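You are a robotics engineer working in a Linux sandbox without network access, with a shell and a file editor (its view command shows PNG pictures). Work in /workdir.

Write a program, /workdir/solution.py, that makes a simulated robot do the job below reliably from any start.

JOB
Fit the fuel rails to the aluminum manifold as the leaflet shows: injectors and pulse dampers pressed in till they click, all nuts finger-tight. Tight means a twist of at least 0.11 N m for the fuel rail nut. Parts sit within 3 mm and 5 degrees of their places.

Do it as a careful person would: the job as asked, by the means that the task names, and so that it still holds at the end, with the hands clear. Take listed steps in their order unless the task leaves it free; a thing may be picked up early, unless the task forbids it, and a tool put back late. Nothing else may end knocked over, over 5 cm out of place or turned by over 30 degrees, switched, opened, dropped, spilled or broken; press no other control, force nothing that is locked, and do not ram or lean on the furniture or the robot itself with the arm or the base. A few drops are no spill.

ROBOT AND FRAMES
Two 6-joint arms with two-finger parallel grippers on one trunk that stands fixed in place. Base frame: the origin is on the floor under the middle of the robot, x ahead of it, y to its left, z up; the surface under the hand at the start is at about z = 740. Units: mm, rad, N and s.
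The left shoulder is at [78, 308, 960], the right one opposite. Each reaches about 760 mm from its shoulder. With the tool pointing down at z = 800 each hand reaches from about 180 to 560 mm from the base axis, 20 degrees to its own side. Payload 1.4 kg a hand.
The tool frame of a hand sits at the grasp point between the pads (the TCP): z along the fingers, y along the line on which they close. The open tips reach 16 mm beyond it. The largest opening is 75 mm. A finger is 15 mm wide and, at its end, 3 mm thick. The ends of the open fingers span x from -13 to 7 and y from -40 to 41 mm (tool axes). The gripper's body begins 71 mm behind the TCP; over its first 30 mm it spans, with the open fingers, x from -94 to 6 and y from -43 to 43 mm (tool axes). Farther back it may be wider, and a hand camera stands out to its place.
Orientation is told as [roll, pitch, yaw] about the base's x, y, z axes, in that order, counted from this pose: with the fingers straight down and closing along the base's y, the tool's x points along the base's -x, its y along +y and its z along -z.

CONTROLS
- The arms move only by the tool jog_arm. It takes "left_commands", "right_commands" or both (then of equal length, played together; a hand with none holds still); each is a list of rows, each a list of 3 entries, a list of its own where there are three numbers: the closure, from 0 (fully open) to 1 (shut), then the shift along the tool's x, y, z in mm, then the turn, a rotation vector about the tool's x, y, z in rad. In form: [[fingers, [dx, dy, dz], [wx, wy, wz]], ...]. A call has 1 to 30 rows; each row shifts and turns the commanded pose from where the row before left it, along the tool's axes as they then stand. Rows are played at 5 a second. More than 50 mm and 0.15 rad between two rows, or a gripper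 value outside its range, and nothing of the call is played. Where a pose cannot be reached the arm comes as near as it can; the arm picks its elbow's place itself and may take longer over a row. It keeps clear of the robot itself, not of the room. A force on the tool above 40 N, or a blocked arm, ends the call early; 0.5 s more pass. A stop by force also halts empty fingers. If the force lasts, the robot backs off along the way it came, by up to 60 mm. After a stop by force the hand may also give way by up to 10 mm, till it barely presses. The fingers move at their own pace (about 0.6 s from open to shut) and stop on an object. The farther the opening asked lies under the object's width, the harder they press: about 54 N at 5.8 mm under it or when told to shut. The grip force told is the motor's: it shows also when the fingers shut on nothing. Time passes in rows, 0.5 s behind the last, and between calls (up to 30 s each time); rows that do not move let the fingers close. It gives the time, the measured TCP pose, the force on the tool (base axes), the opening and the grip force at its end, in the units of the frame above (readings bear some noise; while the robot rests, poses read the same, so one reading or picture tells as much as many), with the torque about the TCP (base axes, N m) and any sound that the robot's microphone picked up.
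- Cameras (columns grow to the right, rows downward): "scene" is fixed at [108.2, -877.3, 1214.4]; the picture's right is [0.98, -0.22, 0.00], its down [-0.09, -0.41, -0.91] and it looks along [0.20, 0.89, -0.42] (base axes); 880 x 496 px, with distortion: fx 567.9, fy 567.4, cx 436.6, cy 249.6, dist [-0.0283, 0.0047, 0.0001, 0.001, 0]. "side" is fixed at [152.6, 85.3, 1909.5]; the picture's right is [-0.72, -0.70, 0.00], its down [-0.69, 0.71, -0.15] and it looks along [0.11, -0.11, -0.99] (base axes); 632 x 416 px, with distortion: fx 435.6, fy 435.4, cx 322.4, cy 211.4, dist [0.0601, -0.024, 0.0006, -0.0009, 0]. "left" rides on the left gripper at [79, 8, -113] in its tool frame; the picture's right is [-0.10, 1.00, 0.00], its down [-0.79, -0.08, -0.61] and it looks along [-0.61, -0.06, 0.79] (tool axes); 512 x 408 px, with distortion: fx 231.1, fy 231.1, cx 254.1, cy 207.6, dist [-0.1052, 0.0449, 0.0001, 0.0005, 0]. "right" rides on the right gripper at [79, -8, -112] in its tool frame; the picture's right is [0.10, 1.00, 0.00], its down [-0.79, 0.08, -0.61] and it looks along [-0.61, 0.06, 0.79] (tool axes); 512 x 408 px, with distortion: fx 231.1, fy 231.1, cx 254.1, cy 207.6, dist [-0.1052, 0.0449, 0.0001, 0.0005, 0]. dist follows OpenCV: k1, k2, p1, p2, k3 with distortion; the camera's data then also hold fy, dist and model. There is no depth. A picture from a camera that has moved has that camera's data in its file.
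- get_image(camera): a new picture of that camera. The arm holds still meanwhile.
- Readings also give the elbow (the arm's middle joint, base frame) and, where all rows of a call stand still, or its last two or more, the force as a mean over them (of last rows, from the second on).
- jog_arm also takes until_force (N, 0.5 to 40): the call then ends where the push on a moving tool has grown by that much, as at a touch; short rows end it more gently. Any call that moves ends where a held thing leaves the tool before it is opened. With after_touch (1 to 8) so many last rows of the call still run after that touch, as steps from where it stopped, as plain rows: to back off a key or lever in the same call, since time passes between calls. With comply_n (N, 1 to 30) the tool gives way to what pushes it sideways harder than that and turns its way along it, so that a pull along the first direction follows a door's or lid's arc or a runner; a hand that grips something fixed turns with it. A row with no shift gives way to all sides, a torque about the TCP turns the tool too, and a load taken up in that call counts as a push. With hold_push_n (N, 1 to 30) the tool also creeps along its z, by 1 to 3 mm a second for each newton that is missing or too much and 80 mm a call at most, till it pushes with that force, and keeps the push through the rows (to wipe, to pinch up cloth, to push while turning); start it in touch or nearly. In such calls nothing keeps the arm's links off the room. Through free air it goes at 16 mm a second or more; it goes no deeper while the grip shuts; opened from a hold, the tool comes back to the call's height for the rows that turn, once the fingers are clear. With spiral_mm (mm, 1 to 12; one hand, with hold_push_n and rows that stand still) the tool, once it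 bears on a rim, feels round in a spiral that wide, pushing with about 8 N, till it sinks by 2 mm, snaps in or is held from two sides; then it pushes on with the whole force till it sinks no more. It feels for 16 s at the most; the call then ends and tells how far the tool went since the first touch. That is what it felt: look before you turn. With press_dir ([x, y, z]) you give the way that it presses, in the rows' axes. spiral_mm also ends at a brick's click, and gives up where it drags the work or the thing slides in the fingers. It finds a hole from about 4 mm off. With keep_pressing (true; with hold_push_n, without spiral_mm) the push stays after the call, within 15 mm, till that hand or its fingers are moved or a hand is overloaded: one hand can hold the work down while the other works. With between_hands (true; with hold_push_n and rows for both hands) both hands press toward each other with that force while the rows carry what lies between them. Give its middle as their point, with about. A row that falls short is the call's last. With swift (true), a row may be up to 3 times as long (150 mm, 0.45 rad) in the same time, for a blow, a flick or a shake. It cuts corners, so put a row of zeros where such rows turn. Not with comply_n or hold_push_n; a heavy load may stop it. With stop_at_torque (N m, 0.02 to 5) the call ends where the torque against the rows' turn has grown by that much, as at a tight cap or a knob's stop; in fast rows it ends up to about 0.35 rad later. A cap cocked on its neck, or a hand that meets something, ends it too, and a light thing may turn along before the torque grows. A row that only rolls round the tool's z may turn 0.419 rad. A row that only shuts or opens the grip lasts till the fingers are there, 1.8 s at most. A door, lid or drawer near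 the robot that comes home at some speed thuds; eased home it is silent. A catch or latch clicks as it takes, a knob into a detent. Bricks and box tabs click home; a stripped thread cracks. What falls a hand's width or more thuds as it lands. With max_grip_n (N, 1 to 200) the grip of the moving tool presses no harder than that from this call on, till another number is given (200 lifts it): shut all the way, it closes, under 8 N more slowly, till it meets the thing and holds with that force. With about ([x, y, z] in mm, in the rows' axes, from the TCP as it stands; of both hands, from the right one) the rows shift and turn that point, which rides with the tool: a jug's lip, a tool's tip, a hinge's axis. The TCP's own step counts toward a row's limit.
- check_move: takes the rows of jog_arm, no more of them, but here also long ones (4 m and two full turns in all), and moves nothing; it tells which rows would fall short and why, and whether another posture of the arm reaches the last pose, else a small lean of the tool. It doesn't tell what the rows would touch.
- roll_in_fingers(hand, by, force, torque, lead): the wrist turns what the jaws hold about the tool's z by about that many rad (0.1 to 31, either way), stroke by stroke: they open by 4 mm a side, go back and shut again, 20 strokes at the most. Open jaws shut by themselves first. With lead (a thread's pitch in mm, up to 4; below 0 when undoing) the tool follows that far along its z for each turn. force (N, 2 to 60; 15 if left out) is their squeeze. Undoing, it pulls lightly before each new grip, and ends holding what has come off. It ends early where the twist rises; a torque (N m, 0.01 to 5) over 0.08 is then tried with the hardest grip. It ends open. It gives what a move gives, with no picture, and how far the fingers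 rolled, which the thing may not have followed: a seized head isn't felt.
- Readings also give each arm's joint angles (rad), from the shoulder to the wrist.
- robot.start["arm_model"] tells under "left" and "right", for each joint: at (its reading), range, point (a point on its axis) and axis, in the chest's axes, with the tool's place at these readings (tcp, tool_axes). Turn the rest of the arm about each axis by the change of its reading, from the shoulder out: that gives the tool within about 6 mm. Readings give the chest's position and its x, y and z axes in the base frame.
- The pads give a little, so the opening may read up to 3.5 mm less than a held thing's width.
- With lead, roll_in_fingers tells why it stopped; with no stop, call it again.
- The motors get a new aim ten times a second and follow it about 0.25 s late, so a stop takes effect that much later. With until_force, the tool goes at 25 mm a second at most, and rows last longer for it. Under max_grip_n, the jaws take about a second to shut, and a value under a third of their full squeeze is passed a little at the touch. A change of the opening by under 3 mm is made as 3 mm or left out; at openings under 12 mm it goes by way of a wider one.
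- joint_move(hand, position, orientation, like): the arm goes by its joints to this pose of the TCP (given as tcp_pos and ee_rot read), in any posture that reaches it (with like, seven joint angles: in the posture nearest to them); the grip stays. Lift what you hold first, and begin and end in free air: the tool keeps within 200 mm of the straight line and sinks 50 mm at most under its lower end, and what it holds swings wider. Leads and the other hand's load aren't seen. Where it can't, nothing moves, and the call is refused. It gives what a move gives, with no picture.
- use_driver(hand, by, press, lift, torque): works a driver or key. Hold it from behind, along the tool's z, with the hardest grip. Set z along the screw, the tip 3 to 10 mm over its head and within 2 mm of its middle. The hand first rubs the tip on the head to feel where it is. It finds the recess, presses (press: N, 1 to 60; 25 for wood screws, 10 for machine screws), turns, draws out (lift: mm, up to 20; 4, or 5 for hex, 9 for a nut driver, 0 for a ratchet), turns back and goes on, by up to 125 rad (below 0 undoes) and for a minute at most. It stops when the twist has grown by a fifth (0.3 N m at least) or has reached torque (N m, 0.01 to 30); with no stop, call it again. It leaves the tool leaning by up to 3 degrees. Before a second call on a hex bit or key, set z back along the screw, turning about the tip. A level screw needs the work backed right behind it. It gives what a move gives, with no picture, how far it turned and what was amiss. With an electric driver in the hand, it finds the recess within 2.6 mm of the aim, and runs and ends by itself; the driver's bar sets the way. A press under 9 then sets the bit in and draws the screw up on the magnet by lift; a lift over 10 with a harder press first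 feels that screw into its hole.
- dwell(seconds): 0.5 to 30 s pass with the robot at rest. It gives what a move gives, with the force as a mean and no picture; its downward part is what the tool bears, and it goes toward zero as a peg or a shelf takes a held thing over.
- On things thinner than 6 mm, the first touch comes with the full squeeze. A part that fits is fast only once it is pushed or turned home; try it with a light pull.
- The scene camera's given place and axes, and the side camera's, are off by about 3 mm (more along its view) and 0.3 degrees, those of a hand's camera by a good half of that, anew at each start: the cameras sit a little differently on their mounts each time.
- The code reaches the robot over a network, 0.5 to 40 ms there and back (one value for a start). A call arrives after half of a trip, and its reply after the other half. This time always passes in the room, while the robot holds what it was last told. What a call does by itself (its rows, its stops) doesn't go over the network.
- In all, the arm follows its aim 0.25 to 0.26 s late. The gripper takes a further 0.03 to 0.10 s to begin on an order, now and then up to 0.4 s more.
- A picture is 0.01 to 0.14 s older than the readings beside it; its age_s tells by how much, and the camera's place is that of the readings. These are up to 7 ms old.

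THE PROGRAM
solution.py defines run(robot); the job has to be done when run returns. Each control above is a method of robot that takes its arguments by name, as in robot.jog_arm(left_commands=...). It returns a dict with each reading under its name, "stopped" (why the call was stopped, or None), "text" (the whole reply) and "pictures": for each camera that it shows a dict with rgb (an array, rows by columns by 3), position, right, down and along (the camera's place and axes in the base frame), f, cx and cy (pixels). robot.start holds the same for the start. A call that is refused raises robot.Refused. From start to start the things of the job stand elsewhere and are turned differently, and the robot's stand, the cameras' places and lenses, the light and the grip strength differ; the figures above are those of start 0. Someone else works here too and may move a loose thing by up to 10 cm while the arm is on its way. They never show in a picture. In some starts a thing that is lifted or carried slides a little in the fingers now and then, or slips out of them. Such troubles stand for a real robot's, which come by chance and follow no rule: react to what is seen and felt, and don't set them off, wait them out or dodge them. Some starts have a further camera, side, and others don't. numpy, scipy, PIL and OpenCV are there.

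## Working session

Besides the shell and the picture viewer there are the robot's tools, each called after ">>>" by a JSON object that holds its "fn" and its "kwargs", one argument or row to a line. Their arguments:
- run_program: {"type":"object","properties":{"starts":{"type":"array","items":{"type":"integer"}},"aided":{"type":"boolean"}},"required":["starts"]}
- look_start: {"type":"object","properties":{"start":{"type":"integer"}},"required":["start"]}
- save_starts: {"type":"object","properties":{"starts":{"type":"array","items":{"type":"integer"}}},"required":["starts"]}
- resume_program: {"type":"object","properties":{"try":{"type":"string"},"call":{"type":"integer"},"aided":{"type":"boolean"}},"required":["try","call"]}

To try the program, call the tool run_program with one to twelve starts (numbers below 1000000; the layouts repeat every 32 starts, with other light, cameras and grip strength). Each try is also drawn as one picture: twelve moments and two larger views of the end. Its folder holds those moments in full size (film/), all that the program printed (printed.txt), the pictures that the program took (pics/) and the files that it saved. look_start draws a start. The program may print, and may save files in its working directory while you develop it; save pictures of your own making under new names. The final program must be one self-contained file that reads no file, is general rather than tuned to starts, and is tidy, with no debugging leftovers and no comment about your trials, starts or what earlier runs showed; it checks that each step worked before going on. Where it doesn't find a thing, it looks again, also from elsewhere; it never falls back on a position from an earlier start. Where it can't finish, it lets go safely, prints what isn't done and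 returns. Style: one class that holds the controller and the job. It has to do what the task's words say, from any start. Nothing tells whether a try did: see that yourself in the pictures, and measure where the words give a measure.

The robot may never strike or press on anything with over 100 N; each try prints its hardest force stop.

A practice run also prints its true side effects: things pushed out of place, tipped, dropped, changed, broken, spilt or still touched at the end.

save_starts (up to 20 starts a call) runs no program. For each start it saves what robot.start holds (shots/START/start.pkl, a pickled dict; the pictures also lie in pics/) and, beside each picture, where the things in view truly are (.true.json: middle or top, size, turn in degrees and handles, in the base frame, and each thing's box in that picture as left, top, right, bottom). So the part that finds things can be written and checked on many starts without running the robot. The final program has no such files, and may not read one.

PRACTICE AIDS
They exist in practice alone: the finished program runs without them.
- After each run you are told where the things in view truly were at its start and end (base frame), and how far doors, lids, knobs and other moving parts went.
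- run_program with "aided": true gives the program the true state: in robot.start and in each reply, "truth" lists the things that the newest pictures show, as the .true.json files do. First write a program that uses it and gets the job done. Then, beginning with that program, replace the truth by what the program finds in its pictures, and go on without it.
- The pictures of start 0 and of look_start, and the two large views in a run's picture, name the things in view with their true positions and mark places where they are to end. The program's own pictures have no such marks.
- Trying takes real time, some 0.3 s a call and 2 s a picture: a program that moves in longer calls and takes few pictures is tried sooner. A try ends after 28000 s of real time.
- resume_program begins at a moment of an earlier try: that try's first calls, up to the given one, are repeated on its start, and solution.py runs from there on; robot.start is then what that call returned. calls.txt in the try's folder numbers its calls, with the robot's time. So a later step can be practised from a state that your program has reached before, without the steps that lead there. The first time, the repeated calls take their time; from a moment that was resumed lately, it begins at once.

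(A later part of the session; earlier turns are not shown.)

```bash
cd /workdir && cat src/d_parts.py src/e_finder.py
```

```text
# ---------------------------------------------------------------------------
# The things of the job, each with its z axis up as it is fitted and its origin at its foot
# ---------------------------------------------------------------------------

PLATE_FOOT, PLATE_TOP, BOSS_TOP, PORT_TOP, POST_TOP, STUD_TOP = 1.8, 9.8, 31.4, 55.7, 62.0, 110.9
BORES = [(x, y) for x in (66, -66) for y in (-90, 0, 90)]
STUDS = [(x, y) for x in (90, -90) for y in (-45, 45)]
ALONG_X = turn(Y * np.pi / 2)


def mark(radius, height, x=0.0, y=0.0):
    """The dark mouth of a round hole."""
    return rod("hole", radius, height - 0.1, height + 0.05, shift(x, y, 0))


def manifold_shape():
    solids = [slab("alloy", 84, 146, PLATE_FOOT, PLATE_TOP, 14), slab("alloy", 42, 128, PORT_TOP - 7, PORT_TOP, 14)]
    for x, y in BORES:
        port = shift(20 * np.sign(x), y, 0)
        solids += [slab("alloy", 18.5, 32, PLATE_TOP, PORT_TOP - 7, 10, port),
                   slab("hole", 14.7, 27.8, PORT_TOP - 0.1, PORT_TOP + 0.05, 9.6, port),
                   rod("alloy", 12.8, PLATE_TOP, BOSS_TOP, shift(x, y, 0)), mark(7.3, BOSS_TOP, x, y)]
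    for x, y in STUDS:
        at = shift(x, y, 0)
        solids += [rod("alloy", 15, PLATE_FOOT, PLATE_TOP, at), lathe("alloy", [(PLATE_TOP, 12), (21.8, 8.9)], at),
                   rod("alloy", 8.9, PLATE_TOP, POST_TOP, at), rod("black", 3.4, POST_TOP, STUD_TOP - 13.7, at),
                   lathe("black", [(STUD_TOP - 13.7, 3.72), (STUD_TOP - 1.5, 3.72), (STUD_TOP, 2.2)], at),
                   mark(4.13, PLATE_TOP, 66 * np.sign(x), 132 * np.sign(y))]
    return body(solids, 3)


MANIFOLD = manifold_shape()
LEAFLET_LEAN = 0.53
LEAFLET = body([slab("paper", 0.5, 210, 0, 297, place=shift(0, 0, 9) @ turn(LEAFLET_LEAN * Y))], 6)


def wedge(half_width):
    """The room that the leaflet and its stand take, from the foot of its face back."""
    return body([solid("paper", [(x, y, z) for y in (-half_width, half_width)
                                 for x, z in ((-6, 0), (148, 268), (170, 268), (170, 0))])], 999)


def injector_shape():
    plug = [(x, y, z) for x in (6, 20.7) for y in (-6.1, 6.1) for z in (37, 48.6)]
    return body([lathe("black", [(0, 3.7), (3.2, 5.8), (14.4, 5.8)]),
                 lathe("seal", [(6.4, 5.8), (7.2, 6.9), (9.1, 6.9), (9.9, 5.8)]),
                 rod("steel", 9.3, 14.4, 17.2), rod("steel", 8.2, 17.2, 25.4),
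                 lathe("teal", [(25.4, 8.2), (48.5, 8.2), (49.5, 7.2)]), rod("teal", 5.2, 49.5, 56),
                 lathe("black", [(55.9, 6.0), (56.8, 6.9), (58.8, 6.9), (59.7, 6.0)]),
                 lathe("teal", [(59.7, 6.4), (62, 6.4), (64, 4.5)]), solid("teal", plug)], 1.5)


def spacer_shape():
    return body([lathe("black", [(0, 7.1), (0.6, 7.6), (36.4, 7.6), (37, 7.1)]),
                 mark(4.2, 37), rod("hole", 4.2, -0.05, 0.1)], 1.5)


def rail_shape():
    axis = shift(0, 0, 22.7) @ ALONG_X
    solids = [rod("red", 8.25, -107.7, 132.2, axis), rod("red", 8.6, 28, 41.8, shift(118, 0, 0)),
              rod("steel", 3.0, -128.5, -107.7, axis, 12)]
    solids += [lathe("red", [(0, 9.2), (1.2, 10.1), (14, 10.1), (17, 7)], shift(x, 0, 0)) for x in (-90, 0, 90)]
    for x in (-45, 45):
        eye, root = rod("red", 10.8, 28.3, 30.9, shift(x, -24, 0)), slab("red", 10.8, 1, 28.3, 30.9, 0, shift(x, -2, 0))
        solids += [solid("red", np.vstack([eye.corners, root.corners])), mark(4.4, 30.9, x, -24)]
    return body(solids, 2.5)


def nut_shape(sides=6, radius=7.55):
    return body([lathe("brass", [(0, 8.1), (1.3, 8.1), (3.2, 6.5)]),
                 lathe("brass", [(1, radius), (10, radius), (10.8, radius - 0.8)], sides=sides),
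                 mark(3.3, 10.8), rod("hole", 3.3, -0.05, 0.1)], 1.0)


ROUND_NUT = nut_shape(24, 7.1)


def damper_shape():
    return body([lathe("brass", [(0, 3), (1.3, 4.1), (9.9, 4.1)]),
                 lathe("brass", [(9.9, 12.7), (11.2, 15), (17.5, 15.2), (23.9, 14.8), (27, 12.2)])], 1.5)


PLAY = 9.0  # how much wider than the part the fingers usually stand as they come and go


def inside_pad(points):
    """How far inside the outline of a finger's face these points lie, in the tool's axes."""
    x, z = points[..., 0], points[..., 2]
    return np.minimum.reduce([FINGER[0, 0] - z, FINGER[0, 1] - x, z + 60,
                              0.8 * (x - np.interp(-z, -FINGER[:, 0], FINGER[:, 2]))])


def pinches(shape, tools, give=0.45):
    """Of these tool poses in a part's axes, those that pinch it well: centred on it, with their widths and demerits."""
    found, surface = [], shape.points[shape.paints != PAINT["hole"]]
    for T in tools:
        points = apply(inverse(T), surface)
        depth = inside_pad(points)
        if depth.max() < 2.4 or points[np.abs(points[:, 1]) < 45, 2].min() < -55:
            continue
        faces, contacts = [], []
        for way in (-1, 1):
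            out = way * points[:, 1]
            faces.append(out[depth > -1.2].max())
            contacts.append(np.flatnonzero((depth > 0) & (out > faces[-1] - give)))
        if min(map(len, contacts)) < 1:
            continue
        spots = [points[rows][:, ::2] for rows in contacts]
        lengths = [np.hypot(*np.ptp(s, axis=0)) for s in spots]
        hold = min(depth[rows].max() for rows in contacts)
        askew = np.maximum(spots[0].min(0), spots[1].min(0)) - np.minimum(spots[0].max(0), spots[1].max(0))
        if hold > 2.4 and askew.max() < 0.3 and sum(faces) < 66:
            found.append((T @ shift(0, (faces[1] - faces[0]) / 2, 0), sum(faces),
                          14 / hold ** 2 + 4 / (min(lengths) + 2) + 0.002 * np.hypot(*spots[0].mean(0) - [0, 6]) ** 2))
    tools, widths, demerits = zip(*found) if found else (np.zeros((0, 4, 4)), (), ())
    return Record(tools=np.array(tools), widths=np.array(widths), demerits=np.array(demerits),
                  plays=np.full(len(widths), PLAY))


def grasps_of(shape, lines, leans, give=0.45):
    """The usual grasps. Each line is a frame whose y is a way to close through its origin; the tool leans about it."""
    bites = (-2, 0, 2), (0, 0, 7), (1, 0, 11)
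    return pinches(shape, [line @ spin(1, lean) @ FINGERS_DOWN @ shift(np.negative(bite))
                           for line, lean, bite in itertools.product(lines, np.radians(leans), bites)], give)


def kind_of(name, shape, paint, rests, area, lines, leans, balls, twins=(np.eye(4),), pinched=None, give=0.45):
    """A kind of part. Rests are the ways in its own axes that may point up as it lies; twins leave it alike."""
    painted, pinched = body([s for s in shape.solids if s.paint == PAINT[paint]], 99), pinched or shape
    points = np.random.default_rng(0).uniform(painted.corners.min(0), painted.corners.max(0), (6000, 3))
    depth = clearance(points, [(painted, np.eye(4))])
    return Record(name=name, shape=shape, paint=paint, area=area, round=len(twins) > 1, twins=np.array(twins),
                  rests=unit(np.array(rests)[:, :3]), tolls=np.array(rests)[:, 3], balls=np.array(balls, float),
                  spots=points[(depth < -0.5) & (depth > -2)][:90], pinched=pinched, give=give,
                  grasps=grasps_of(pinched, lines, leans, give))


SPINS = spin(2, np.radians(np.arange(0, 360, 15)))
LEANS = sorted({way * lean for lean in (0, 12, 24, 33, 40, 45, 50, 57, 66, 78, 90) for way in (-1, 1)})
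ALL_ROUND = sorted({half + lean for lean in LEANS for half in (0, 180)} - {270})


def part_kinds():
    tube = [shift(x, 0, 22.7) @ spin(0, np.radians(tilt)) @ half for x in (-68, -20, 0, 20, 68)
            for tilt in range(-48, 49, 8) for half in SPINS[::12]]
    return {kind.name: kind for kind in [
        kind_of("injector", injector_shape(), "teal", [(-0.16, 1, -0.02, 0), (-0.16, -1, -0.02, 0)], 550,
                [shift(0, 0, z) @ T for z in (30, 42.8) for T in SPINS], LEANS,
                [(0, 0, z, 8) for z in range(8, 60, 8)] + [(14, 0, 43, 8)]),
        kind_of("spacer", spacer_shape(), "black", [(0, 0, 1, 0), (1, 0, 0, 5)], 300,
                [shift(0, 0, z) for z in (18.5, 28)], LEANS, [(0, 0, z, 7.6) for z in (7.6, 15, 22, 29.4)],
                [*SPINS, *(turn(np.pi * X, 18.5 * Z) @ SPINS)]),
        kind_of("rail", rail_shape(), "red", [(0, 0, 1, 0)], 3000, tube, (-40, -28, -14, 0, 14, 28, 40),
                [(x, 0, 22.7, 9) for x in range(-122, 130, 13)] + [(x, 0, 10, 10) for x in (-90, 0, 90)]
                + [(x, -26, 29.6, 9) for x in (-45, 45)] + [(118, 0, 34, 9)]),
        kind_of("nut", nut_shape(), "brass", [(0, 0, 1, 0), (0, 0, -1, 0), (1, 0, 0.14, 2)], 150,
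                [shift(0, 0, z) for z in (3.5, 7.3, 9.5)], ALL_ROUND, [(0, 0, 5.4, 8)], SPINS, ROUND_NUT, 1.1),
        kind_of("damper", damper_shape(), "brass", [(0, 0, 1, 2), (0, 0, -1, 0), (1, 0, 0, 3)], 600,
                [shift(0, 0, 17.5)], ALL_ROUND, [(0, 0, 17, 15), (0, 0, 4, 4)], SPINS)]}


def turning_grasp(lean):
    """A grasp on a nut's flats from above, with the fingertips just over its flange."""
    T = spin(1, lean) @ FINGERS_DOWN
    rim = apply(T, [(x, 0, z) for z, x in (*FINGER[2::-1, :2], *FINGER[:3, ::2])])
    low = rim[:, 2].argmin()
    level = rim[low, 2] + 5
    sides = [np.interp(level, edge[:, 2], edge[:, 0]) for edge in (rim[low::-1], rim[low:])]
    return shift(-np.clip(np.mean(sides), rim[low, 0] - 5, rim[low, 0] + 5), 0, 3.8 - rim[low, 2]) @ T


TURNING_GRASPS = [turning_grasp(lean) for lean in np.radians(np.arange(-54, 55, 6))]


def board(half_x, half_y, height, usual, holes):
    """A wooden tray with its holes (x, y, radius), and its usual place beside the manifold."""
    shape = body([slab("wood", half_x, half_y, 0, height, 4), *[mark(r, height, x, y) for x, y, r in holes]], 3)
    return Record(shape=shape, half=np.array([half_x, half_y]), height=height, usual=usual, holes=np.array(holes))


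RACK = board(89, 70, 22.4, (-16, 286), [(x, y, 7.6) for x in (-58, 0, 58) for y in (-24.5, 37.5)])
TRAY = board(95, 97.5, 16, (-16, -300), [(x, y, 8.7) for x in (62, 7.5) for y in (60.5, 8)]
             + [(x, -54, 5.5) for x in (65.5, 1.5)])
COLLAR = 14.4
ACROSS_PLUG = 28.9
RAIL_FOOT = POST_TOP + 37 - 28.3
TAB_TOP = RAIL_FOOT + 30.9
PITCH = 1.25


def seats():
    """Where each part belongs, in the manifold's axes, how deep that place is, and at what heights it may stand there."""
    rails = [shift(66, 0, RAIL_FOOT) @ spin(2, np.pi / 2), shift(-66, 0, RAIL_FOOT) @ spin(2, -np.pi / 2)]
    places = {"injector": ([shift(x, y, BOSS_TOP - COLLAR) @ spin(2, -np.pi / 2) for x, y in BORES], COLLAR, [2]),
              "spacer": ([shift(x, y, POST_TOP) for x, y in STUDS], STUD_TOP - POST_TOP, [0, 5, 12, 20, 28, 36]),
              "rail": (rails, 12.0, [0, 4, 8, 12]),
              "nut": ([shift(x, y, TAB_TOP + 8) for x, y in STUDS], STUD_TOP - TAB_TOP - 8, [-8, -5.3, -2.7, 0]),
              "damper": ([T @ shift(118, 0, 41.8 - 9.9) for T in rails], 9.9, [0, 3, 6])}
    return {name: [Record(place=T, depth=depth, heights=heights, part=None, done=False, firm=0, shunned=[]) for T in poses]
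            for name, (poses, depth, heights) in places.items()}

# ---------------------------------------------------------------------------
# Finding: patches of a part's colour give guesses, which the outline then tests
# ---------------------------------------------------------------------------

def wood_tint(view):
    """The log colour of the bench, the measure for all other colours of that camera."""
    tint = np.log(view.image[::3, ::3] + 10)
    red, yellow = tint[..., 0] - tint[..., 1], tint[..., 1] - tint[..., 2]
    wooden = (red > 0.05) & (red < 0.5) & (yellow > 0.2) & (yellow < 0.7) & (tint[..., 0] > 4.4)
    return np.median(tint[wooden], axis=0) if wooden.sum() > 50 else TINTS[PAINT["wood"]]


def likeness(view, paint):
    """For each pixel, from 0 to 1, how well it matches a paint."""
    if paint not in view.likeness:
        tint = np.log(view.image + 10) - view.wood.astype(np.float32)
        red, yellow, light = tint[..., 0] - tint[..., 1], tint[..., 1] - tint[..., 2], tint.mean(2)
        if paint in ("black", "hole"):
            around = cv2.morphologyEx(light, cv2.MORPH_CLOSE, np.ones((55, 55), np.uint8))
            margin = np.minimum((-0.3 - light) / 0.3, (around - light - 0.3) / 0.3)
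            if paint == "black":
                warmth = (view.image[..., 0] + 3) / (view.image[..., 2] + 3) / np.exp(view.wood[0] - view.wood[2])
                margin = np.minimum.reduce([margin - 0.7 * np.clip((warmth - 0.6) / 0.25, 0, 1), (1.12 - warmth) / 0.2,
                                            (red + 0.45) / 0.1])
        else:
            margin = {"teal": (-0.45 - red) / 0.3, "red": (red - 0.42) / 0.25,
                      "brass": np.minimum((yellow - 0.24 + 0.1 * np.minimum(light + 0.5, 0)) / 0.2, (0.45 - red) / 0.1),
                      "paper": np.minimum((-0.25 - red - yellow) / 0.15, (light + 0.05) / 0.2)}[paint]
        view.likeness[paint] = np.clip(0.5 + margin, 0, 1).astype(np.float32)
    return view.likeness[paint]


def mask_known(view, scene, bench):
    """Marks the pixels that show known things other than wood, or what lies off the bench."""
    columns, rows = np.meshgrid(np.arange(0, view.size[0] + 3, 4.0), np.arange(0, view.size[1] + 3, 4.0))
    eye, spots = view.pose[:3, 3], on_level(view, np.c_[columns.ravel(), rows.ravel()] + 1.5, BENCH + 12)
    known = bench_margin(bench, spots) < -10
    known[~known] = cast(eye, unit(spots[~known] - eye), [*scene, *in_sight(view)])[1] != PAINT["wood"]
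    known = np.kron(known.reshape(rows.shape), np.ones((4, 4))).astype(np.uint8)
    view.known = cv2.dilate(known, np.ones((5, 5), np.uint8))[:view.size[1], :view.size[0]] > 0


def patches(view, kind, reach):
    """The patches that have a kind's colour and size and show nothing known, with their middles and some pixels."""
    mask = ((likeness(view, kind.paint) > 0.5) & ~view.known).astype(np.uint8)
    count, labels, stats, middles = cv2.connectedComponentsWithStats(cv2.morphologyEx(mask, cv2.MORPH_OPEN, np.ones((3, 3))))
    found = []
    for k in range(1, count):
        spot = on_level(view, middles[k], BENCH + 18)[0]
        distance = np.linalg.norm(spot - view.pose[:3, 3])
        area = stats[k, cv2.CC_STAT_AREA] * (distance / view.focal[0]) ** 2
        if distance < reach and 0.35 * kind.area < area < 9 * kind.area:
            pixels = np.argwhere(labels == k)[:, ::-1]
            found.append(Record(middle=middles[k], spot=spot, area=area, scale=view.focal[0] / distance, box=stats[k, :4],
                                pixels=pixels[np.random.default_rng(0).permutation(len(pixels))[:50]]))
    return found


def touches(view, part, patch):
    """Whether a known part accounts for a good share of a patch."""
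    pixels = project(view, apply(part.pose, part.kind.shape.points[::7]))
    return (np.linalg.norm(pixels[:, None] - patch.pixels, axis=2).min(0) < 5 * patch.scale).mean() > 0.3


def bench_margin(bench, points):
    """How far inside the edges of the bench these points lie; bench is the pose in which the manifold first stood."""
    x, y, _ = np.moveaxis(apply(inverse(bench), points), -1, 0)
    return np.minimum(np.minimum(x + 250, 480 - x), 640 - np.abs(y))


def bench_cells(bench, pitch=25, height=24.0):
    """Points over all of the bench that lies before the arms."""
    cells = np.array([(x, y, BENCH + height) for x in range(150, 770, pitch) for y in range(-600, 601, pitch)])
    return cells[bench_margin(bench, cells) > 15]


def resting(kind, rest, level):
    """The pose of a part that rests on a level with this way in its own axes pointing up."""
    T = swing(rest, Z)
    return shift(0, 0, level - apply(T, kind.shape.corners)[:, 2].min()) @ T


def climb(merit, poses, spread, count=80, scales=(1, 0.4, 0.15)):
    """From these poses, random level steps (x, y, heading) towards the highest merit; gives it and its pose."""
    random = np.random.default_rng(0)
    for scale in scales:
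        steps = scale * random.normal(0, spread, (count, 3))
        moved = poses[random.integers(len(poses), size=count)]
        moved[:, :3, :3] = spin(2, steps[:, 2])[:, :3, :3] @ moved[:, :3, :3]
        moved[:, :2, 3] += steps[:, :2]
        poses = np.r_[poses, moved]
        marks = merit(poses)
        poses, count = poses[np.argsort(-marks)[:max(5, count // 100)]], min(count, 500)
    return marks.max(), poses[0]


def showing(view, paint, pixels, unknown=0.3):
    return np.where(inside(view, pixels), sample(likeness(view, paint), pixels), unknown)


def paint_shown(view, kind, T, scene):
    """The share of a part that nothing else hides, and how well its paint shows where it should."""
    spots = apply(T, kind.spots)
    spots = spots[shown(view, spots, scene)]
    bare = cast(view.pose[:3, 3], unit(spots - view.pose[:3, 3]), [(kind.shape, T)])[1] == PAINT[kind.paint]
    bare |= bare.sum() < 6
    return len(spots) / len(kind.spots), showing(view, kind.paint, project(view, spots[None, bare])).mean() if len(spots) else 0.0


def contrast(views, paint, inner, outer):
    """A merit of poses: how much better their inner points show a paint than their outer points."""
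    points, weights = np.vstack([inner, outer]), np.r_[np.ones(len(inner)), -np.ones(len(outer))] / len(inner)
    return lambda poses: np.mean([showing(view, paint, project(view, apply_all(poses, points))) @ weights
                                  for view in views], axis=0)


def guesses(view, kind, patch, rests, most=4):
    """These resting poses, turned and shifted so that the part's colour and a patch best cover each other."""
    grain = 1.4 * np.sqrt(kind.area / len(kind.spots)) * patch.scale + 0.5
    evidence = np.where(view.known, np.float32(0.6), likeness(view, kind.paint))
    centre = kind.spots.mean(0)

    def overlap(poses):
        pixels = project(view, apply_all(poses, kind.spots - centre)).astype(np.float32)
        gaps = ((pixels ** 2).sum(2)[..., None] - 2 * pixels @ patch.pixels.T).min(1) + (patch.pixels ** 2).sum(1)
        return np.where(inside(view, pixels), sample(evidence, pixels), 0.6).mean(1) * (1 / (1 + gaps / grain ** 2)).mean(1)

    found = []
    for T in np.array(rests) @ shift(centre):
        T[:2, 3] = 0
        upright = kind.round and abs(T[2, 2]) > 0.9
        poses = shift(on_level(view, patch.middle, T[2, 3])[0] * [1, 1, 0]) @ SPINS[:1 if upright else None] @ T
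        marks = overlap(poses)
        spread = np.sqrt(kind.spots.var(0).sum()) * (0.6 if kind.name == "rail" else 0.2)
        peaks = [k for k in np.argsort(-marks) if marks[k] >= max(marks[k - 1], marks[(k + 1) % len(marks)])]
        found += [climb(overlap, poses[k:k + 1], (spread, spread, 0.15)) for k in peaks[:3]]
    found.sort(key=lambda item: -item[0])
    return [T @ shift(-centre) for mark, T in found[:most] if mark > max(0.3, 0.75 * found[0][0])]


def misfit(view, pixels, scene):
    """How much of the pixels' colours is left over once each paint gets a colour of its own, shaded by its slope."""
    _, paint, _, normal = cast(view.pose[:3, 3], rays_of(view, pixels), [*scene, *in_sight(view)])
    tint = np.log(sample(view.image, pixels[None])[0] + 10) @ np.linalg.cholesky(TINT_METRIC + GREY / 0.2 ** 2)
    left = 0.0
    for index in np.unique(paint):
        rows = paint == index
        usual = (TINTS[index] - TINTS[PAINT["wood"]] + view.wood) @ np.linalg.cholesky(TINT_METRIC + GREY / 0.2 ** 2)
        A = np.vstack([np.c_[np.ones(rows.sum()), normal[rows] - normal[rows].mean(0)], np.eye(4) * 2])
        b = np.vstack([tint[rows] - usual, np.zeros((4, 3))])
        left += np.log1p(((A @ np.linalg.lstsq(A, b, rcond=None)[0] - b) ** 2).sum(1)).sum()
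    return left / len(pixels)


def best_rest(view, patch, tries, scene):
    """Fits each try (a kind and a resting pose) and gives the fit that explains the patch best, or None."""
    fits = []
    for kind, T in tries:
        found = fit([view], kind.shape, T, resting_prior(T), scene, (round(2 + 3 * patch.scale), 4, 3, 2), most=200)
        found.visible, painted = paint_shown(view, kind, found.pose, scene)
        if found.visible > 0.25 and found.count > 8:
            found.kind, found.merit = kind, found.score * painted
            fits.append(found)
    if not fits:
        return None
    corners = np.vstack([patch.pixels, *[project(view, apply(f.pose, f.kind.shape.corners)) for f in fits]])
    low, high = np.maximum(corners.min(0) - 3, 0), np.minimum(corners.max(0) + 3, view.size - 1)
    step = max(1.0, np.sqrt(np.prod(high - low) / 2500))
    window = np.stack(np.meshgrid(*[np.arange(a, b, step) for a, b in zip(low, high)]), -1).reshape(-1, 2)
    for found in fits:
        found.misfit = misfit(view, window, [(found.kind.shape, found.pose), *scene])
        up = found.pose[2, 2]
        found.misfit += (found.kind.paint == "brass") * (0.05 if up < -0.8 else 0.02 if up < 0.8 else 0.0)
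    fits.sort(key=lambda found: found.misfit - 0.6 * found.merit)
    fits[0].rivals = fits[1:]
    return fits[0]


def spot_manifold(view):
    """A rough pose of the manifold: where the picture, seen from above, shows a grey top with six dark ports."""
    xs, ys = np.arange(200, 800, 4.0), np.arange(-400, 400, 4.0)
    grid = np.stack([*np.meshgrid(xs, ys, indexing="ij"), np.full((len(xs), len(ys)), BENCH + PORT_TOP)], -1)
    tint = np.log(sample(view.image, project(view, grid)) + 10)
    light, warmth = tint.mean(2), np.clip(tint[..., 0] - tint[..., 2], 0, 0.4)
    patch, found = np.stack(np.meshgrid(*[np.arange(-34, 35) * 4.0] * 2, indexing="ij"), -1), []
    for yaw in np.radians(np.arange(-48, 49, 6)):
        x, y = np.moveaxis(np.abs(patch @ turn(yaw * Z)[:2, :2]), -1, 0)
        top = (x < 41) & (y < 128)
        ports = (np.abs(x - 20) < 14) & ((y < 27) | (np.abs(y - 90) < 27))

        def mean(image, mask):
            return cv2.filter2D(image, -1, (mask / mask.sum()).astype(np.float32))

        spread = np.sqrt(np.maximum(mean(light ** 2, top) - mean(light, top) ** 2, 0) + 0.01)
        marks = (mean(light, top & ~ports) - mean(light, ports)) / (2 * spread) - 1.5 * mean(warmth, top)
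        i, j = np.unravel_index(marks.argmax(), marks.shape)
        found.append((marks[i, j], shift(xs[i], ys[j], BENCH) @ turn(yaw * Z)))
    return max(found, key=lambda item: item[0])[1]


def find_board(views, board, manifold):
    """The pose of a board, by its dark holes; None where it isn't seen."""
    T = manifold @ shift(*board.usual, 0)
    views = sorted(views, key=lambda view: -well_placed(view.pose, apply(T, board.shape.corners)).sum())[:5]
    ring = SPINS[::6, :3, 0]
    inner, outer = (np.vstack([(x, y, board.height) + share * r * ring for x, y, r in board.holes]) for share in (0.5, 1.6))
    mark, T = climb(contrast(views, "hole", inner, outer), T[None], (35, 35, 0.06), 9000, (1, 0.15, 0.08, 0.04))
    found = fit(views, board.shape, T, stiffness([5, 5, 0.01], [1e-4, 1e-4, 0.05]), reaches=(4, 3, 2))
    log("board", round(mark, 2), round(found.score, 2), (inverse(manifold) @ found.pose)[:3, 3], round(heading(found.pose[:3, 0]), 3))
    return levelled(found.pose) if mark > 0.15 else None


def resting_prior(T, across=6.0):
    """What is known of a part that rests: its height and tilt well, its place and heading roughly."""
    return stiffness([across, across, 1.2], [0.025, 0.025, 0.3])


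def levelled(T, height=BENCH):
    return shift(T[0, 3], T[1, 3], height) @ turn(heading(T[:3, 0]) * Z)


def refine_arm(arm, manifold, free=(3.0, 3.0, 0.01)):
    """Estimates an arm's errors from its sightings of the manifold; gives each sighting's miss in mm.

    The manifold's x, y and yaw are estimated along, within the spreads that free gives.
    """
    angles, pulls, seen, roots = (np.array([getattr(s, name) for s in arm.sightings])
                                  for name in ("angles", "pull", "seen", "root"))

    def misses(x):
        cameras = true_frames(arm, angles, pulls, x[:-3])[:, 6] @ true_mount(arm, x[:-3])
        here = cameras @ seen
        there = nudged(manifold, np.r_[x[-3:-1], 0, 0, 0, x[-1]])
        turns = Rotation.from_matrix(here[:, :3, :3] @ there[:3, :3].T).as_rotvec()
        return np.c_[here[:, :3, 3] - there[:3, 3], turns]

    spread, mean = np.r_[ARM_SPREAD, free], np.r_[arm.expected, 0, 0, 0]
    spread[24:30] = arm.mount_spread
    x = np.r_[arm.errors, 0, 0, 0]
    for tolerance in (100, 10, 4, 4):
        miss = np.einsum("nij,nj->ni", roots, misses(x))
        weight = 1 / np.sqrt(1 + (miss ** 2).sum(1, keepdims=True) / tolerance ** 2)
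        J = np.array([((np.einsum("nij,nj->ni", roots, misses(x + 1e-3 * step)) - miss) * weight).ravel() * 1e3
                      for step in np.diag(spread)]).T
        x -= spread * np.linalg.solve(J.T @ J + np.eye(len(x)), J.T @ (miss * weight).ravel() + (x - mean) / spread)
    arm.errors = x[:-3]
    return np.linalg.norm(misses(x) * [1, 1, 1, 150, 150, 150], axis=1)
```

```bash
cd /workdir && cat src/f_plan.py; sed -n 1,260p src/g_job.py
```

```text
# ---------------------------------------------------------------------------
# Planning: the cheapest chain of grasps and set-downs that takes a part to its seat
# ---------------------------------------------------------------------------

STAND_OFF = 30.0  # how far back along the fingers the hand comes from
HOVER = 12.0     # how high a part hangs over the mouth of its place


def site(T, depth=0.0, toll=0.0, anchor=None, shunned=(), width=None):
    """A pose in which a part can be taken or left, with the width across which it is best held there.

    Shunned lists the arms and tool poses that failed there.
    """
    return Record(pose=T, depth=depth, toll=toll, anchor=anchor, shunned=shunned, width=width)


def strain(arm, angles):
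    """The demerit of postures near a joint's limit or with the elbow nearly straight."""
    return 1.5 * np.exp(-np.maximum(slack(arm, angles), 0) / 0.06) + 2 * np.maximum(-0.6 - angles[..., 2], 0)


def approach_poses(tools, depth):
    """For each grasping tool pose: itself, the stand-off behind it, and two on its way up."""
    rises = np.zeros((2, len(tools), 4, 4))
    rises[..., 2, 3] = np.multiply.outer([0.5, 1.0], depth + HOVER + 4)
    return np.stack([tools, tools @ shift(0, 0, -STAND_OFF), *(tools + rises)])


def joined(*tables):
    """Records of arrays, end to end."""
    return Record(**{name: np.concatenate([getattr(table, name) for table in tables]) for name in vars(tables[0])})


def picked(table, rows):
    return Record(**{name: column[rows] for name, column in vars(table).items()})


def makeshift_grasps(arms, part, depth, scene, random, count=40000):
    """Grasps drawn at random that reach a part in an awkward place, the best first."""
    kind, draw = part.kind, random.uniform
    long = int(kind.name != "rail") * 2
    low, high = kind.shape.corners[:, long].min(), kind.shape.corners[:, long].max()
    lines = spin(long, draw(-np.pi, np.pi, count))
    lines[:, :3, 3] = 22.7 * Z if kind.name == "rail" else 0
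    lines[:, long, 3] = draw(low + 2, high - 2, count)
    if kind.name != "rail" and abs(part.pose[2, 2]) < 0.9:
        lines[::5] = shift(0, 0, (low + high) / 2) @ spin(0, np.pi / 2)
    bites = np.tile(np.eye(4), (count, 1, 1))
    bites[:, 0, 3], bites[:, 2, 3] = draw(-4, 5, count), np.minimum(draw(-13, -3, count), draw(-13, 3, count))
    tools = lines @ spin(1, draw(-np.pi, np.pi, count)) @ FINGERS_DOWN @ bites
    axes = part.pose[2, :3] @ tools[:, :3, :3]
    tools = tools[(axes[:, 2] < -0.38) & (np.abs(axes[:, 1]) < 0.7)]
    found = []
    for arm in arms:
        able = tools[slack(arm, readings_for(arm, part.pose @ tools, sag=False)) > 0]
        grasps = pinches(kind.pinched, able[:1500], kind.give)
        grasps.plays = np.minimum(draw(4.5, 11, len(grasps.plays)), WIDEST - grasps.widths)
        angles = readings_for(arm, approach_poses(part.pose @ grasps.tools, np.full(len(grasps.plays), depth)))
        able = (slack(arm, angles) > 0).all(0)
        grasps, angles = picked(grasps, able), angles[:, able]
        if able.any():
            gap = room_for(arm, angles, scene, grasps.widths + grasps.plays, horizon=8).min(0)
            grasps.demerits += 1 + 12 / grasps.plays + 3 * (part.pose[2, :3] @ grasps.tools[:, :3, :3])[:, 1] ** 2
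            cost = grasps.demerits + crowding(gap) + strain(arm, angles).max(0)
            found.append(picked(grasps, np.argsort(cost)[:min(np.isfinite(cost).sum(), 25)]))
    return found


def likeliest(sight, touches, reach, doubt):
    """The level shift at which a hole most likely is, after it wasn't found within reach of these touches.

    A picture tells least along its line of sight, and shows a held part a little too near.
    """
    ahead = unit(sight * [1, 1, 0])
    along, across = np.mgrid[-7:7:0.2, -5:5:0.2].reshape(2, -1)
    spots = np.outer(along, ahead) + np.outer(across, np.cross(Z, ahead))
    belief = (6 * doubt ** 2 + ((along + 0.7 * sight @ ahead) / (0.8 + sight @ ahead)) ** 2 + (across / 0.8) ** 2) ** -4
    for touch in touches:
        belief *= 1 - 0.8 * np.exp(-((spots - touch) ** 2).sum(1) / reach ** 2)
    return spots[belief.argmax()]


def crowding(gap, least=0.3):
    """The demerit of a narrow gap."""
    return np.where(gap > least, 1.5 * np.exp(-np.maximum(gap, -9) / 2), np.inf)


def possible_holds(arms, kind, sites, grasps, free):
    """All ways of holding the part at each site that an arm can reach with the hand above the bench.

    The fingers close nearly level, but for the grasps that are marked as free.
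    """
    poses = (np.array([s.pose for s in sites])[:, None] @ kind.twins).reshape(-1, 4, 4)
    ups = poses[:, 2, :3]
    slope = 0.78 if kind.name == "rail" else 0.02 if kind.round else 0.3
    slope = np.where(np.isin(np.arange(len(poses)) // len(kind.twins), (0, 1)), max(slope, 0.14), slope)
    rows, grasp = np.nonzero((ups @ grasps[:, :3, 2].T < -0.38)
                             & (np.abs(ups @ grasps[:, :3, 1].T) < np.maximum(slope[:, None], 0.7 * free)))
    tools = poses[rows] @ grasps[grasp]
    edge = HAND_BALLS[np.abs(HAND_BALLS[:, 0] + 20) > 10]
    above = (tools[:, 2, ::2] @ edge[:, :3:2].T - edge[:, 3]).min(1) + tools[:, 2, 3] > BENCH + 0.5
    rows, grasp, tools = rows[above], grasp[above], tools[above]
    found = []
    for index, arm in enumerate(arms):
        angles = readings_for(arm, tools, sag=False)
        able = slack(arm, angles) > 0
        found.append((rows[able], grasp[able], np.full(able.sum(), index), strain(arm, angles[able]), angles[able, 2]))
    rows, grasp, arm, cost, elbow = map(np.concatenate, zip(*found))
    return Record(poses=poses, rows=rows, site=rows // len(kind.twins), grasp=grasp, arm=arm, cost=cost, elbow=elbow)


def plan_moves(arms, kind, sites, scene, more=(), held=None):
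    """The cheapest way from sites[0] to sites[1], as a cost and a list of holds that take and leave in turn.

    More grasps than the usual may be given. With held, an arm's index, the way begins in that hand, in the last grasp.
    """
    table = joined(kind.grasps, *more)
    grasps, widths, demerits = table.tools, table.widths, table.demerits
    h = possible_holds(arms, kind, sites, grasps, np.arange(len(grasps)) >= len(kind.grasps.tools))
    hold, depth = h.grasp * len(arms) + h.arm, np.array([s.depth for s in sites])[h.site]
    cost = h.cost + 1.5 + demerits[h.grasp] + np.array([s.toll for s in sites])[h.site] / 2
    if sites[1].width:
        cost += 4.0 * (h.site == 1) * (np.abs(widths[h.grasp] - sites[1].width) > 0.4)
    if kind.name == "nut":
        cost += (h.site == 1) * 16 / np.bincount(hold, h.site == 1)[hold].clip(1)
    cost += (h.site == 1) * (16.0 if kind.name in ("nut", "damper") else 8.0) * np.maximum(-0.55 - h.elbow, 0)
    for index in (0, 1):
        for arm, tool in sites[index].shunned:
            rows = np.flatnonzero((h.site == index) & (h.arm == (arm is arms[1])))
            unlike = (((h.poses[h.rows[rows]] @ grasps[h.grasp[rows]] - tool)[:, :3] * [1, 1, 1, 0.02]) ** 2).sum((1, 2))
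            cost[rows] += 3.0 * np.exp(-unlike / 0.3)
    present, held = (None, False) if held is None else ((len(grasps) - 1) * len(arms) + held, True)
    if held:
        cost[(h.site == 0) | ((h.grasp == len(grasps) - 1) & (hold != present))] = np.inf
    checked = np.isinf(cost)

    def distances(source, allowed, first_hold=None):
        to_site, to_hold = np.full(len(sites), np.inf), np.full(len(grasps) * len(arms), np.inf)
        if first_hold is None:
            to_site[source] = 0
        else:
            to_hold[first_hold] = 0
        for _ in range(5):
            np.minimum.at(to_hold, hold, np.where(allowed, to_site[h.site] + cost, np.inf))
            np.minimum.at(to_site, h.site, to_hold[hold] + cost)
        return to_site, to_hold

    while True:
        (out_site, out_hold), (back_site, back_hold) = distances(0, h.site != 1, present), distances(1, h.site != 0)
        if np.isinf(out_site[1]):
            return np.inf, []
        taking, leaving = cost + back_hold[hold], cost + back_site[h.site]
        chain = [] if held else [np.argmin(np.where(h.site == 0, taking, np.inf))]
        while len(chain) < 1 or len(chain) % 2 != held or h.site[chain[-1]] != 1:
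            if len(chain) % 2 != held:
                chain.append(np.argmin(np.where(hold == (hold[chain[-1]] if chain else present), leaving, np.inf)))
            else:
                chain.append(np.argmin(np.where(h.site == h.site[chain[-1]], taking, np.inf)))
        if checked[chain].all():
            return out_site[1], [Record(arm=arms[h.arm[k]], site=sites[h.site[k]], pose=h.poses[h.rows[k]],
                                        grasp=grasps[h.grasp[k]], width=widths[h.grasp[k]],
                                        play=table.plays[h.grasp[k]]) for k in chain]
        through = np.where(checked, np.inf, np.minimum(out_site[h.site] + taking, out_hold[hold] + leaving))
        batch = np.union1d(np.argsort(through)[:120], chain)
        batch = batch[~checked[batch]]
        checked[batch] = True
        for index, arm in enumerate(arms):
            rows = batch[h.arm[batch] == index]
            angles = readings_for(arm, approach_poses(h.poses[h.rows[rows]] @ grasps[h.grasp[rows]], depth[rows]))
            able = (slack(arm, angles) > 0).all(0)
            cost[rows[~able]] = np.inf
            rows, angles = rows[able], angles[:, able]
            if len(rows):
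                gap = room_for(arm, angles, scene, (widths + table.plays)[h.grasp[rows]], horizon=8).min(0)
                cost[rows] += crowding(gap, np.where(hold[rows] == present, -1.5, 0.3)) + 0.3 * strain(arm, angles[1:]).max(0)
                middle = apply(sites[0].pose, kind.shape.middle)
                sights = (true_frames(arm, angles[1])[:, 6] @ arm.mount)[:, :3, 3] - middle
                hidden = cast(middle, unit(sights), scene)[0] < np.linalg.norm(sights, axis=1)
                cost[rows] += 6.0 * hidden * (h.site[rows] == 0)


# ---------------------------------------------------------------------------
# The controller and the job
# ---------------------------------------------------------------------------

SAFE_HEIGHT = 105.0
PATIENCE = 6000.0  # seconds after which the job is given up
NUT_GAP = 28.0   # the opening of the fingers as they swing back round a nut
NUT_GRIP = 32.0  # with this squeeze the fingers ride up a nut's corners at about 0.3 N m
GAZE = unit([-0.33, 0.0, 0.94])
FINEST = np.array([0.0004, 0.0005, 0.0006, 0.001, 0.0015, 0.004])


def in_reach_steps(start, poses):
    """The poses, with others put between wherever a step is too long for one row."""
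    steps = [start]
    for T in poses:
        last, step = steps[-1], difference(T, steps[-1])
        count = int(max(np.linalg.norm(step[:3]) / 49, np.linalg.norm(step[3:]) / 0.148)) + 1
        steps += [nudged(last, step * k / count) for k in range(1, count + 1)]
    return steps[1:]


class Mishap(Exception):
    """A step that didn't go as planned."""


class Job:
    """Drives both arms and does the steps of the leaflet."""

    def __init__(self, robot):
        self.robot = robot
        self.random = np.random.default_rng(0)
        self.arms = [Record(name=name, side=side, mount=usual_mount(side), errors=USUAL_ERRORS.copy(),
                            expected=USUAL_ERRORS.copy(), mount_spread=ARM_SPREAD[24:], sightings=[], closure=0.0,
                            droop=np.zeros(6), friction=DEAD_BAND.copy(), held=None, tries=0, way_out=None,
                            doubt=45.0)
                     for name, side in SIDES.items()]
        self.kinds = part_kinds()
        self.seats = seats()
        self.manifold = None
        self.bench = None
        self.fixtures = []
        self.boards = []
        self.parts = []
        self.leads = []
        self.clicks = 0
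        self.trouble = None
        self.remedy = None
        self.read(robot.start)
        for arm in self.arms:
            arm.command = arm.tool
            arm.bias = view_of(robot.start["pictures"][arm.name]).pose[:3, 3] - (arm.tool @ arm.mount)[:3, 3]

    # ----- Moving -----

    def read(self, reply):
        self.reply = reply
        self.clicks += any(word in reply["text"].partition("heard:")[2] for word in ("snap", "click"))
        for arm in self.arms:
            if arm.name + "_tcp_pos" in reply:
                axes = Rotation.from_euler("xyz", reply[arm.name + "_ee_rot"]).as_matrix()
                arm.tool = pose(axes, reply[arm.name + "_tcp_pos"]) @ FINGERS_DOWN
                arm.angles = backward(arm.side, arm.tool)
                arm.force = np.array(reply[arm.name + "_force"])
                arm.moment = np.array(reply[arm.name + "_moment"])
                arm.opening = reply[arm.name + "_gripper_width"]

    def pull(self, arm):
        return np.nan_to_num(np.tanh((backward(arm.side, arm.command) - arm.angles) / 0.002))

    def posture(self, arm):
        return true_frames(arm, arm.angles, self.pull(arm))

    def tool(self, arm):
        return self.posture(arm)[6]

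    def play(self, arm, commands, **options):
        """Plays commanded poses as rows."""
        while len(commands):
            rows, commands = [], in_reach_steps(arm.command, commands)
            for T in commands[:30]:
                step = inverse(arm.command) @ T
                move, twist = step[:3, 3].round(1), turn_of(step).round(4)
                rows.append([arm.closure, move.tolist(), twist.tolist()])
                arm.command = arm.command @ shift(move) @ turn(twist)
            commands = commands[30:]
            self.read(self.robot.jog_arm(**{arm.name + "_commands": rows}, **options))
            short = [float(mm) for mm in re.findall(r"short by ([\d.]+) mm", self.reply["text"])]
            stopped = self.reply["stopped"] or max(short, default=0) > 1.5 and "out of reach"
            if stopped or short:
                self.anchor(arm)
            if arm.held and (arm.opening < 3 or stopped and "left the tool" in stopped):
                self.lose(arm)
                raise Mishap("the part has left the fingers")
            if stopped:
                raise Mishap(stopped)

    def anchor(self, arm):
        """Makes the commanded pose known again."""
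        T = arm.tool
        try:
            self.read(self.robot.joint_move(hand=arm.name, position=T[:3, 3].tolist(), orientation=Rotation.from_matrix(
                (T @ FINGERS_DOWN)[:3, :3]).as_euler("xyz").tolist()))
        except self.robot.Refused:
            self.read(self.robot.dwell(seconds=0.5))
        arm.command = T

    def follow(self, arm, path, speed=1.0, rest=1, push=0.0, **options):
        """Runs along joint readings with eased ends, leading the joints by their friction and their delay.

        With push, the tool bears down on what it touches with that force.
        """
        path = np.vstack([arm.angles, path])
        effort = np.maximum(np.linalg.norm(np.diff(forward(arm.side, path)[:, :3, 3], axis=0), axis=1) / 44,
                            np.linalg.norm(np.diff(path, axis=0), axis=1) / 0.15)
        along = np.r_[0, np.cumsum(effort + 1e-9)]
        count = int(along[-1] / speed) + 1
        while True:
            pace = np.minimum(np.minimum(np.arange(1, count + 1), np.arange(count, 0, -1)), 3.0)
            share = np.r_[0, np.cumsum(pace) / pace.sum(), np.ones(rest)]
            angles = np.stack([np.interp(share * along[-1], along, column) for column in path.T], 1)
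            steps, ways = np.diff(angles, axis=0), [np.zeros(6)]
            for step in steps:
                ways.append(np.where(np.abs(step) > 1e-4, np.sign(step), ways[-1]))
            chain = frames(arm.side, angles[1:])
            lead = joint_lag(arm, angles[1:], np.array(ways[1:]), torques(chain, chain[:, 6, :3, 3], -push * Z))
            ahead = np.vstack([steps[1:], np.zeros(6)])
            lead += 5 * JOINT_DELAY * np.sign(steps) * np.minimum(np.abs(steps), np.abs(ahead)) * (steps * ahead > 0)
            commands = forward(arm.side, angles[1:] + lead)
            if len(in_reach_steps(commands[0], commands[1:])) < len(commands):
                break
            count += 1 + count // 12
        arm.ways = ways[-1]
        self.play(arm, commands, **options)

    def learn_lag(self, arm, before):
        """After a move through free air, takes what the joints trail by as their droop and friction."""
        trail = np.nan_to_num(backward(arm.side, arm.command) - arm.angles)
        miss = np.clip(trail - joint_lag(arm, arm.angles, arm.ways), -0.008, 0.008)
        miss *= (arm.angles - before) * arm.ways > 0.0015
        arm.droop = arm.droop + 0.15 * miss
        arm.friction = np.clip(arm.friction + 0.07 * arm.ways * miss, 0.3 * DEAD_BAND, 2 * DEAD_BAND)

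    def readings_along(self, arm, targets):
        """Joint readings along straight lines from the tool's true pose through the targets."""
        poses = [self.tool(arm)]
        for target in targets:
            start, step = poses[-1], difference(target, poses[-1])
            count = int(np.linalg.norm(step[:3]) / 8 + np.linalg.norm(step[3:]) / 0.05) + 1
            poses += [nudged(start, step * k / count) for k in range(1, count + 1)]
        angles = readings_for(arm, np.array(poses))
        still = np.abs(angles - angles[0]).max(0) < FINEST
        return np.where(still, arm.angles, arm.angles + angles[1:] - angles[0]
                        + arm.errors[18:24] * (self.pull(arm) - np.sign(angles[-1] - angles[-2])))

    def glide(self, arm, *targets, speed=0.3, rest=1, **options):
        """Moves the tool along straight lines through these poses."""
        path = self.readings_along(arm, targets)
        if (slack(arm, path) < -0.025).any():
            raise Mishap("out of reach")
        self.follow(arm, path, speed, rest, **options)

    def settle(self, arm, target, back, tolerance=0.7, point=(0, 0, 0), tries=3):
        """Comes to a pose through free air from a step back, again and again till a point of the tool is near enough.

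        Gives the shift by which the aim has to be led there.
        """
        aim = np.zeros(3)
        for attempt in range(tries):
            self.glide(arm, shift(aim + back) @ target, shift(aim) @ target)
            self.learn_lag(arm, readings_for(arm, shift(aim + back) @ target))
            miss = apply(target, point) - apply(self.tool(arm), point)
            if np.linalg.norm(miss) > 25:
                raise Mishap("the hand is held back")
            if np.linalg.norm(miss - 0.7 * unit(back) * (unit(back) @ miss)) < tolerance * (1 + 0.15 * attempt):
                break
            aim = np.clip(aim + 0.45 * miss, -3, 3)
        log("      settle", attempt + 1, miss)
        return shift(aim)

    def bear(self, arm, goals, forces, point=(0, 0, 0), **options):
        """Row by row, commands the tool to stand at the goals and push with the forces at one of its points."""
        angles = readings_for(arm, np.array(goals))
        chain = frames(arm.side, angles)
        load = torques(chain, chain[:, 6, :3] @ np.r_[point, 1], np.array(forces, float)[:, None])
        commands = forward(arm.side, angles + arm.errors[12:18] * load + joint_lag(arm, angles, 0.0, load))
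        self.play(arm, commands, **options)

    def grip(self, arm, opening, **options):
        arm.closure = float(np.clip(1 - opening / WIDEST, 0, 1))
        self.play(arm, [arm.command] * 2, **options)

    def scene(self, arm=None, without=()):
        """All that stands about, for an arm that has to keep clear of it."""
        things = [(TRUNK, np.eye(4)), *self.fixtures] + [(MANIFOLD, self.manifold)] * (self.manifold is not None)
        things += [(board.shape, T) for board, T in self.boards]
        things += [(part.kind.shape, part.pose) for part in self.parts
                   if not any(part is other for other in (*without, *(a.held for a in self.arms)))]
        if arm:
            other = self.other(arm)
            things += self.shapes_of(other) + [(HAND_GUARD, self.tool(other)), *self.loads()] * bool(other.held)
        return things

    def other(self, arm):
        return self.arms[arm is self.arms[0]]

    def shapes_of(self, arm):
        chain = self.posture(arm)
        return hand_scene(chain[6], arm.opening) + [(shape, chain[k]) for k, shape in LINK_SHAPES]

    def room(self, arm, angles, scene):
        """The least clearance of an arm, with what it holds, in each of these postures."""
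        load = np.zeros((0, 4))
        if arm.held:
            balls = arm.held.kind.balls
            load = np.c_[apply(inverse(arm.grasp), balls[:, :3]), balls[:, 3]]
        return room_for(arm, angles, scene, max(arm.opening, WIDEST * (1 - arm.closure)), load)

    def route(self, arm, goal, care):
        """A path of joint readings to the goal that keeps clear of everything, or None; care scales the margins."""
        scene, start = self.scene(arm), arm.angles
        wanted = min(care * (arm.doubt + 10), 28)
        ends = np.minimum(self.room(arm, np.array([start, goal]), scene) - 1, wanted)
        points = forward(arm.side, np.array([start, goal]))[:, :3, 3]
        inland = min(*bench_margin(self.bench, points) - 10, 70) if arm.held else None

        def leg(a, b):
            return np.linspace(a, b, int(np.abs((b - a) * [500, 500, 400, 240, 180, 100]).sum() / 22) + 2)[1:]

        def clear(a, b):
            path = leg(a, b)
            spots = forward(arm.side, path)[:, :3, 3]
            apart = np.linalg.norm(spots[:, None] - points, axis=2)
            apart = care * (apart + 60 * np.linalg.norm(path[:, None] - [start, goal], axis=2))
            high = spots[:, 2] >= np.minimum((points[:, 2] - 12 + 0.5 * apart).min(1), BENCH + SAFE_HEIGHT)
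            if inland is not None and bench_margin(self.bench, spots).min() < inland:
                return False
            return high.all() and (self.room(arm, path, scene) >= np.minimum((ends + 0.12 * apart).min(1), wanted)).all()

        def lifted(angles):
            T = forward(arm.side, angles)
            inward = unit((shoulder(arm.side) - T[:3, 3]) * [1, 1, 0]) * np.sign(angles[1])
            tries = backward(arm.side, np.array([shift(up * Z + back * inward) @ T for up in (70, 150) for back in (0, 50)]))
            return list(tries[slack(arm, tries) > 0])

        nodes = [start, goal, *lifted(start), *lifted(goal)]
        known = {}
        for _ in range(3):
            apart = np.linalg.norm((np.array(nodes)[:, None] - nodes) * [2, 2, 2, 1, 1, 1], axis=2) + 0.3
            while True:
                for (i, j), free in known.items():
                    apart[i, j] = apart[j, i] = apart[i, j] if free else 0
                before = dijkstra(apart, indices=1, return_predecessors=True)[1]
                if before[0] < 0:
                    break
                order = [0]
                while order[-1] != 1:
                    order.append(before[order[-1]])
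```

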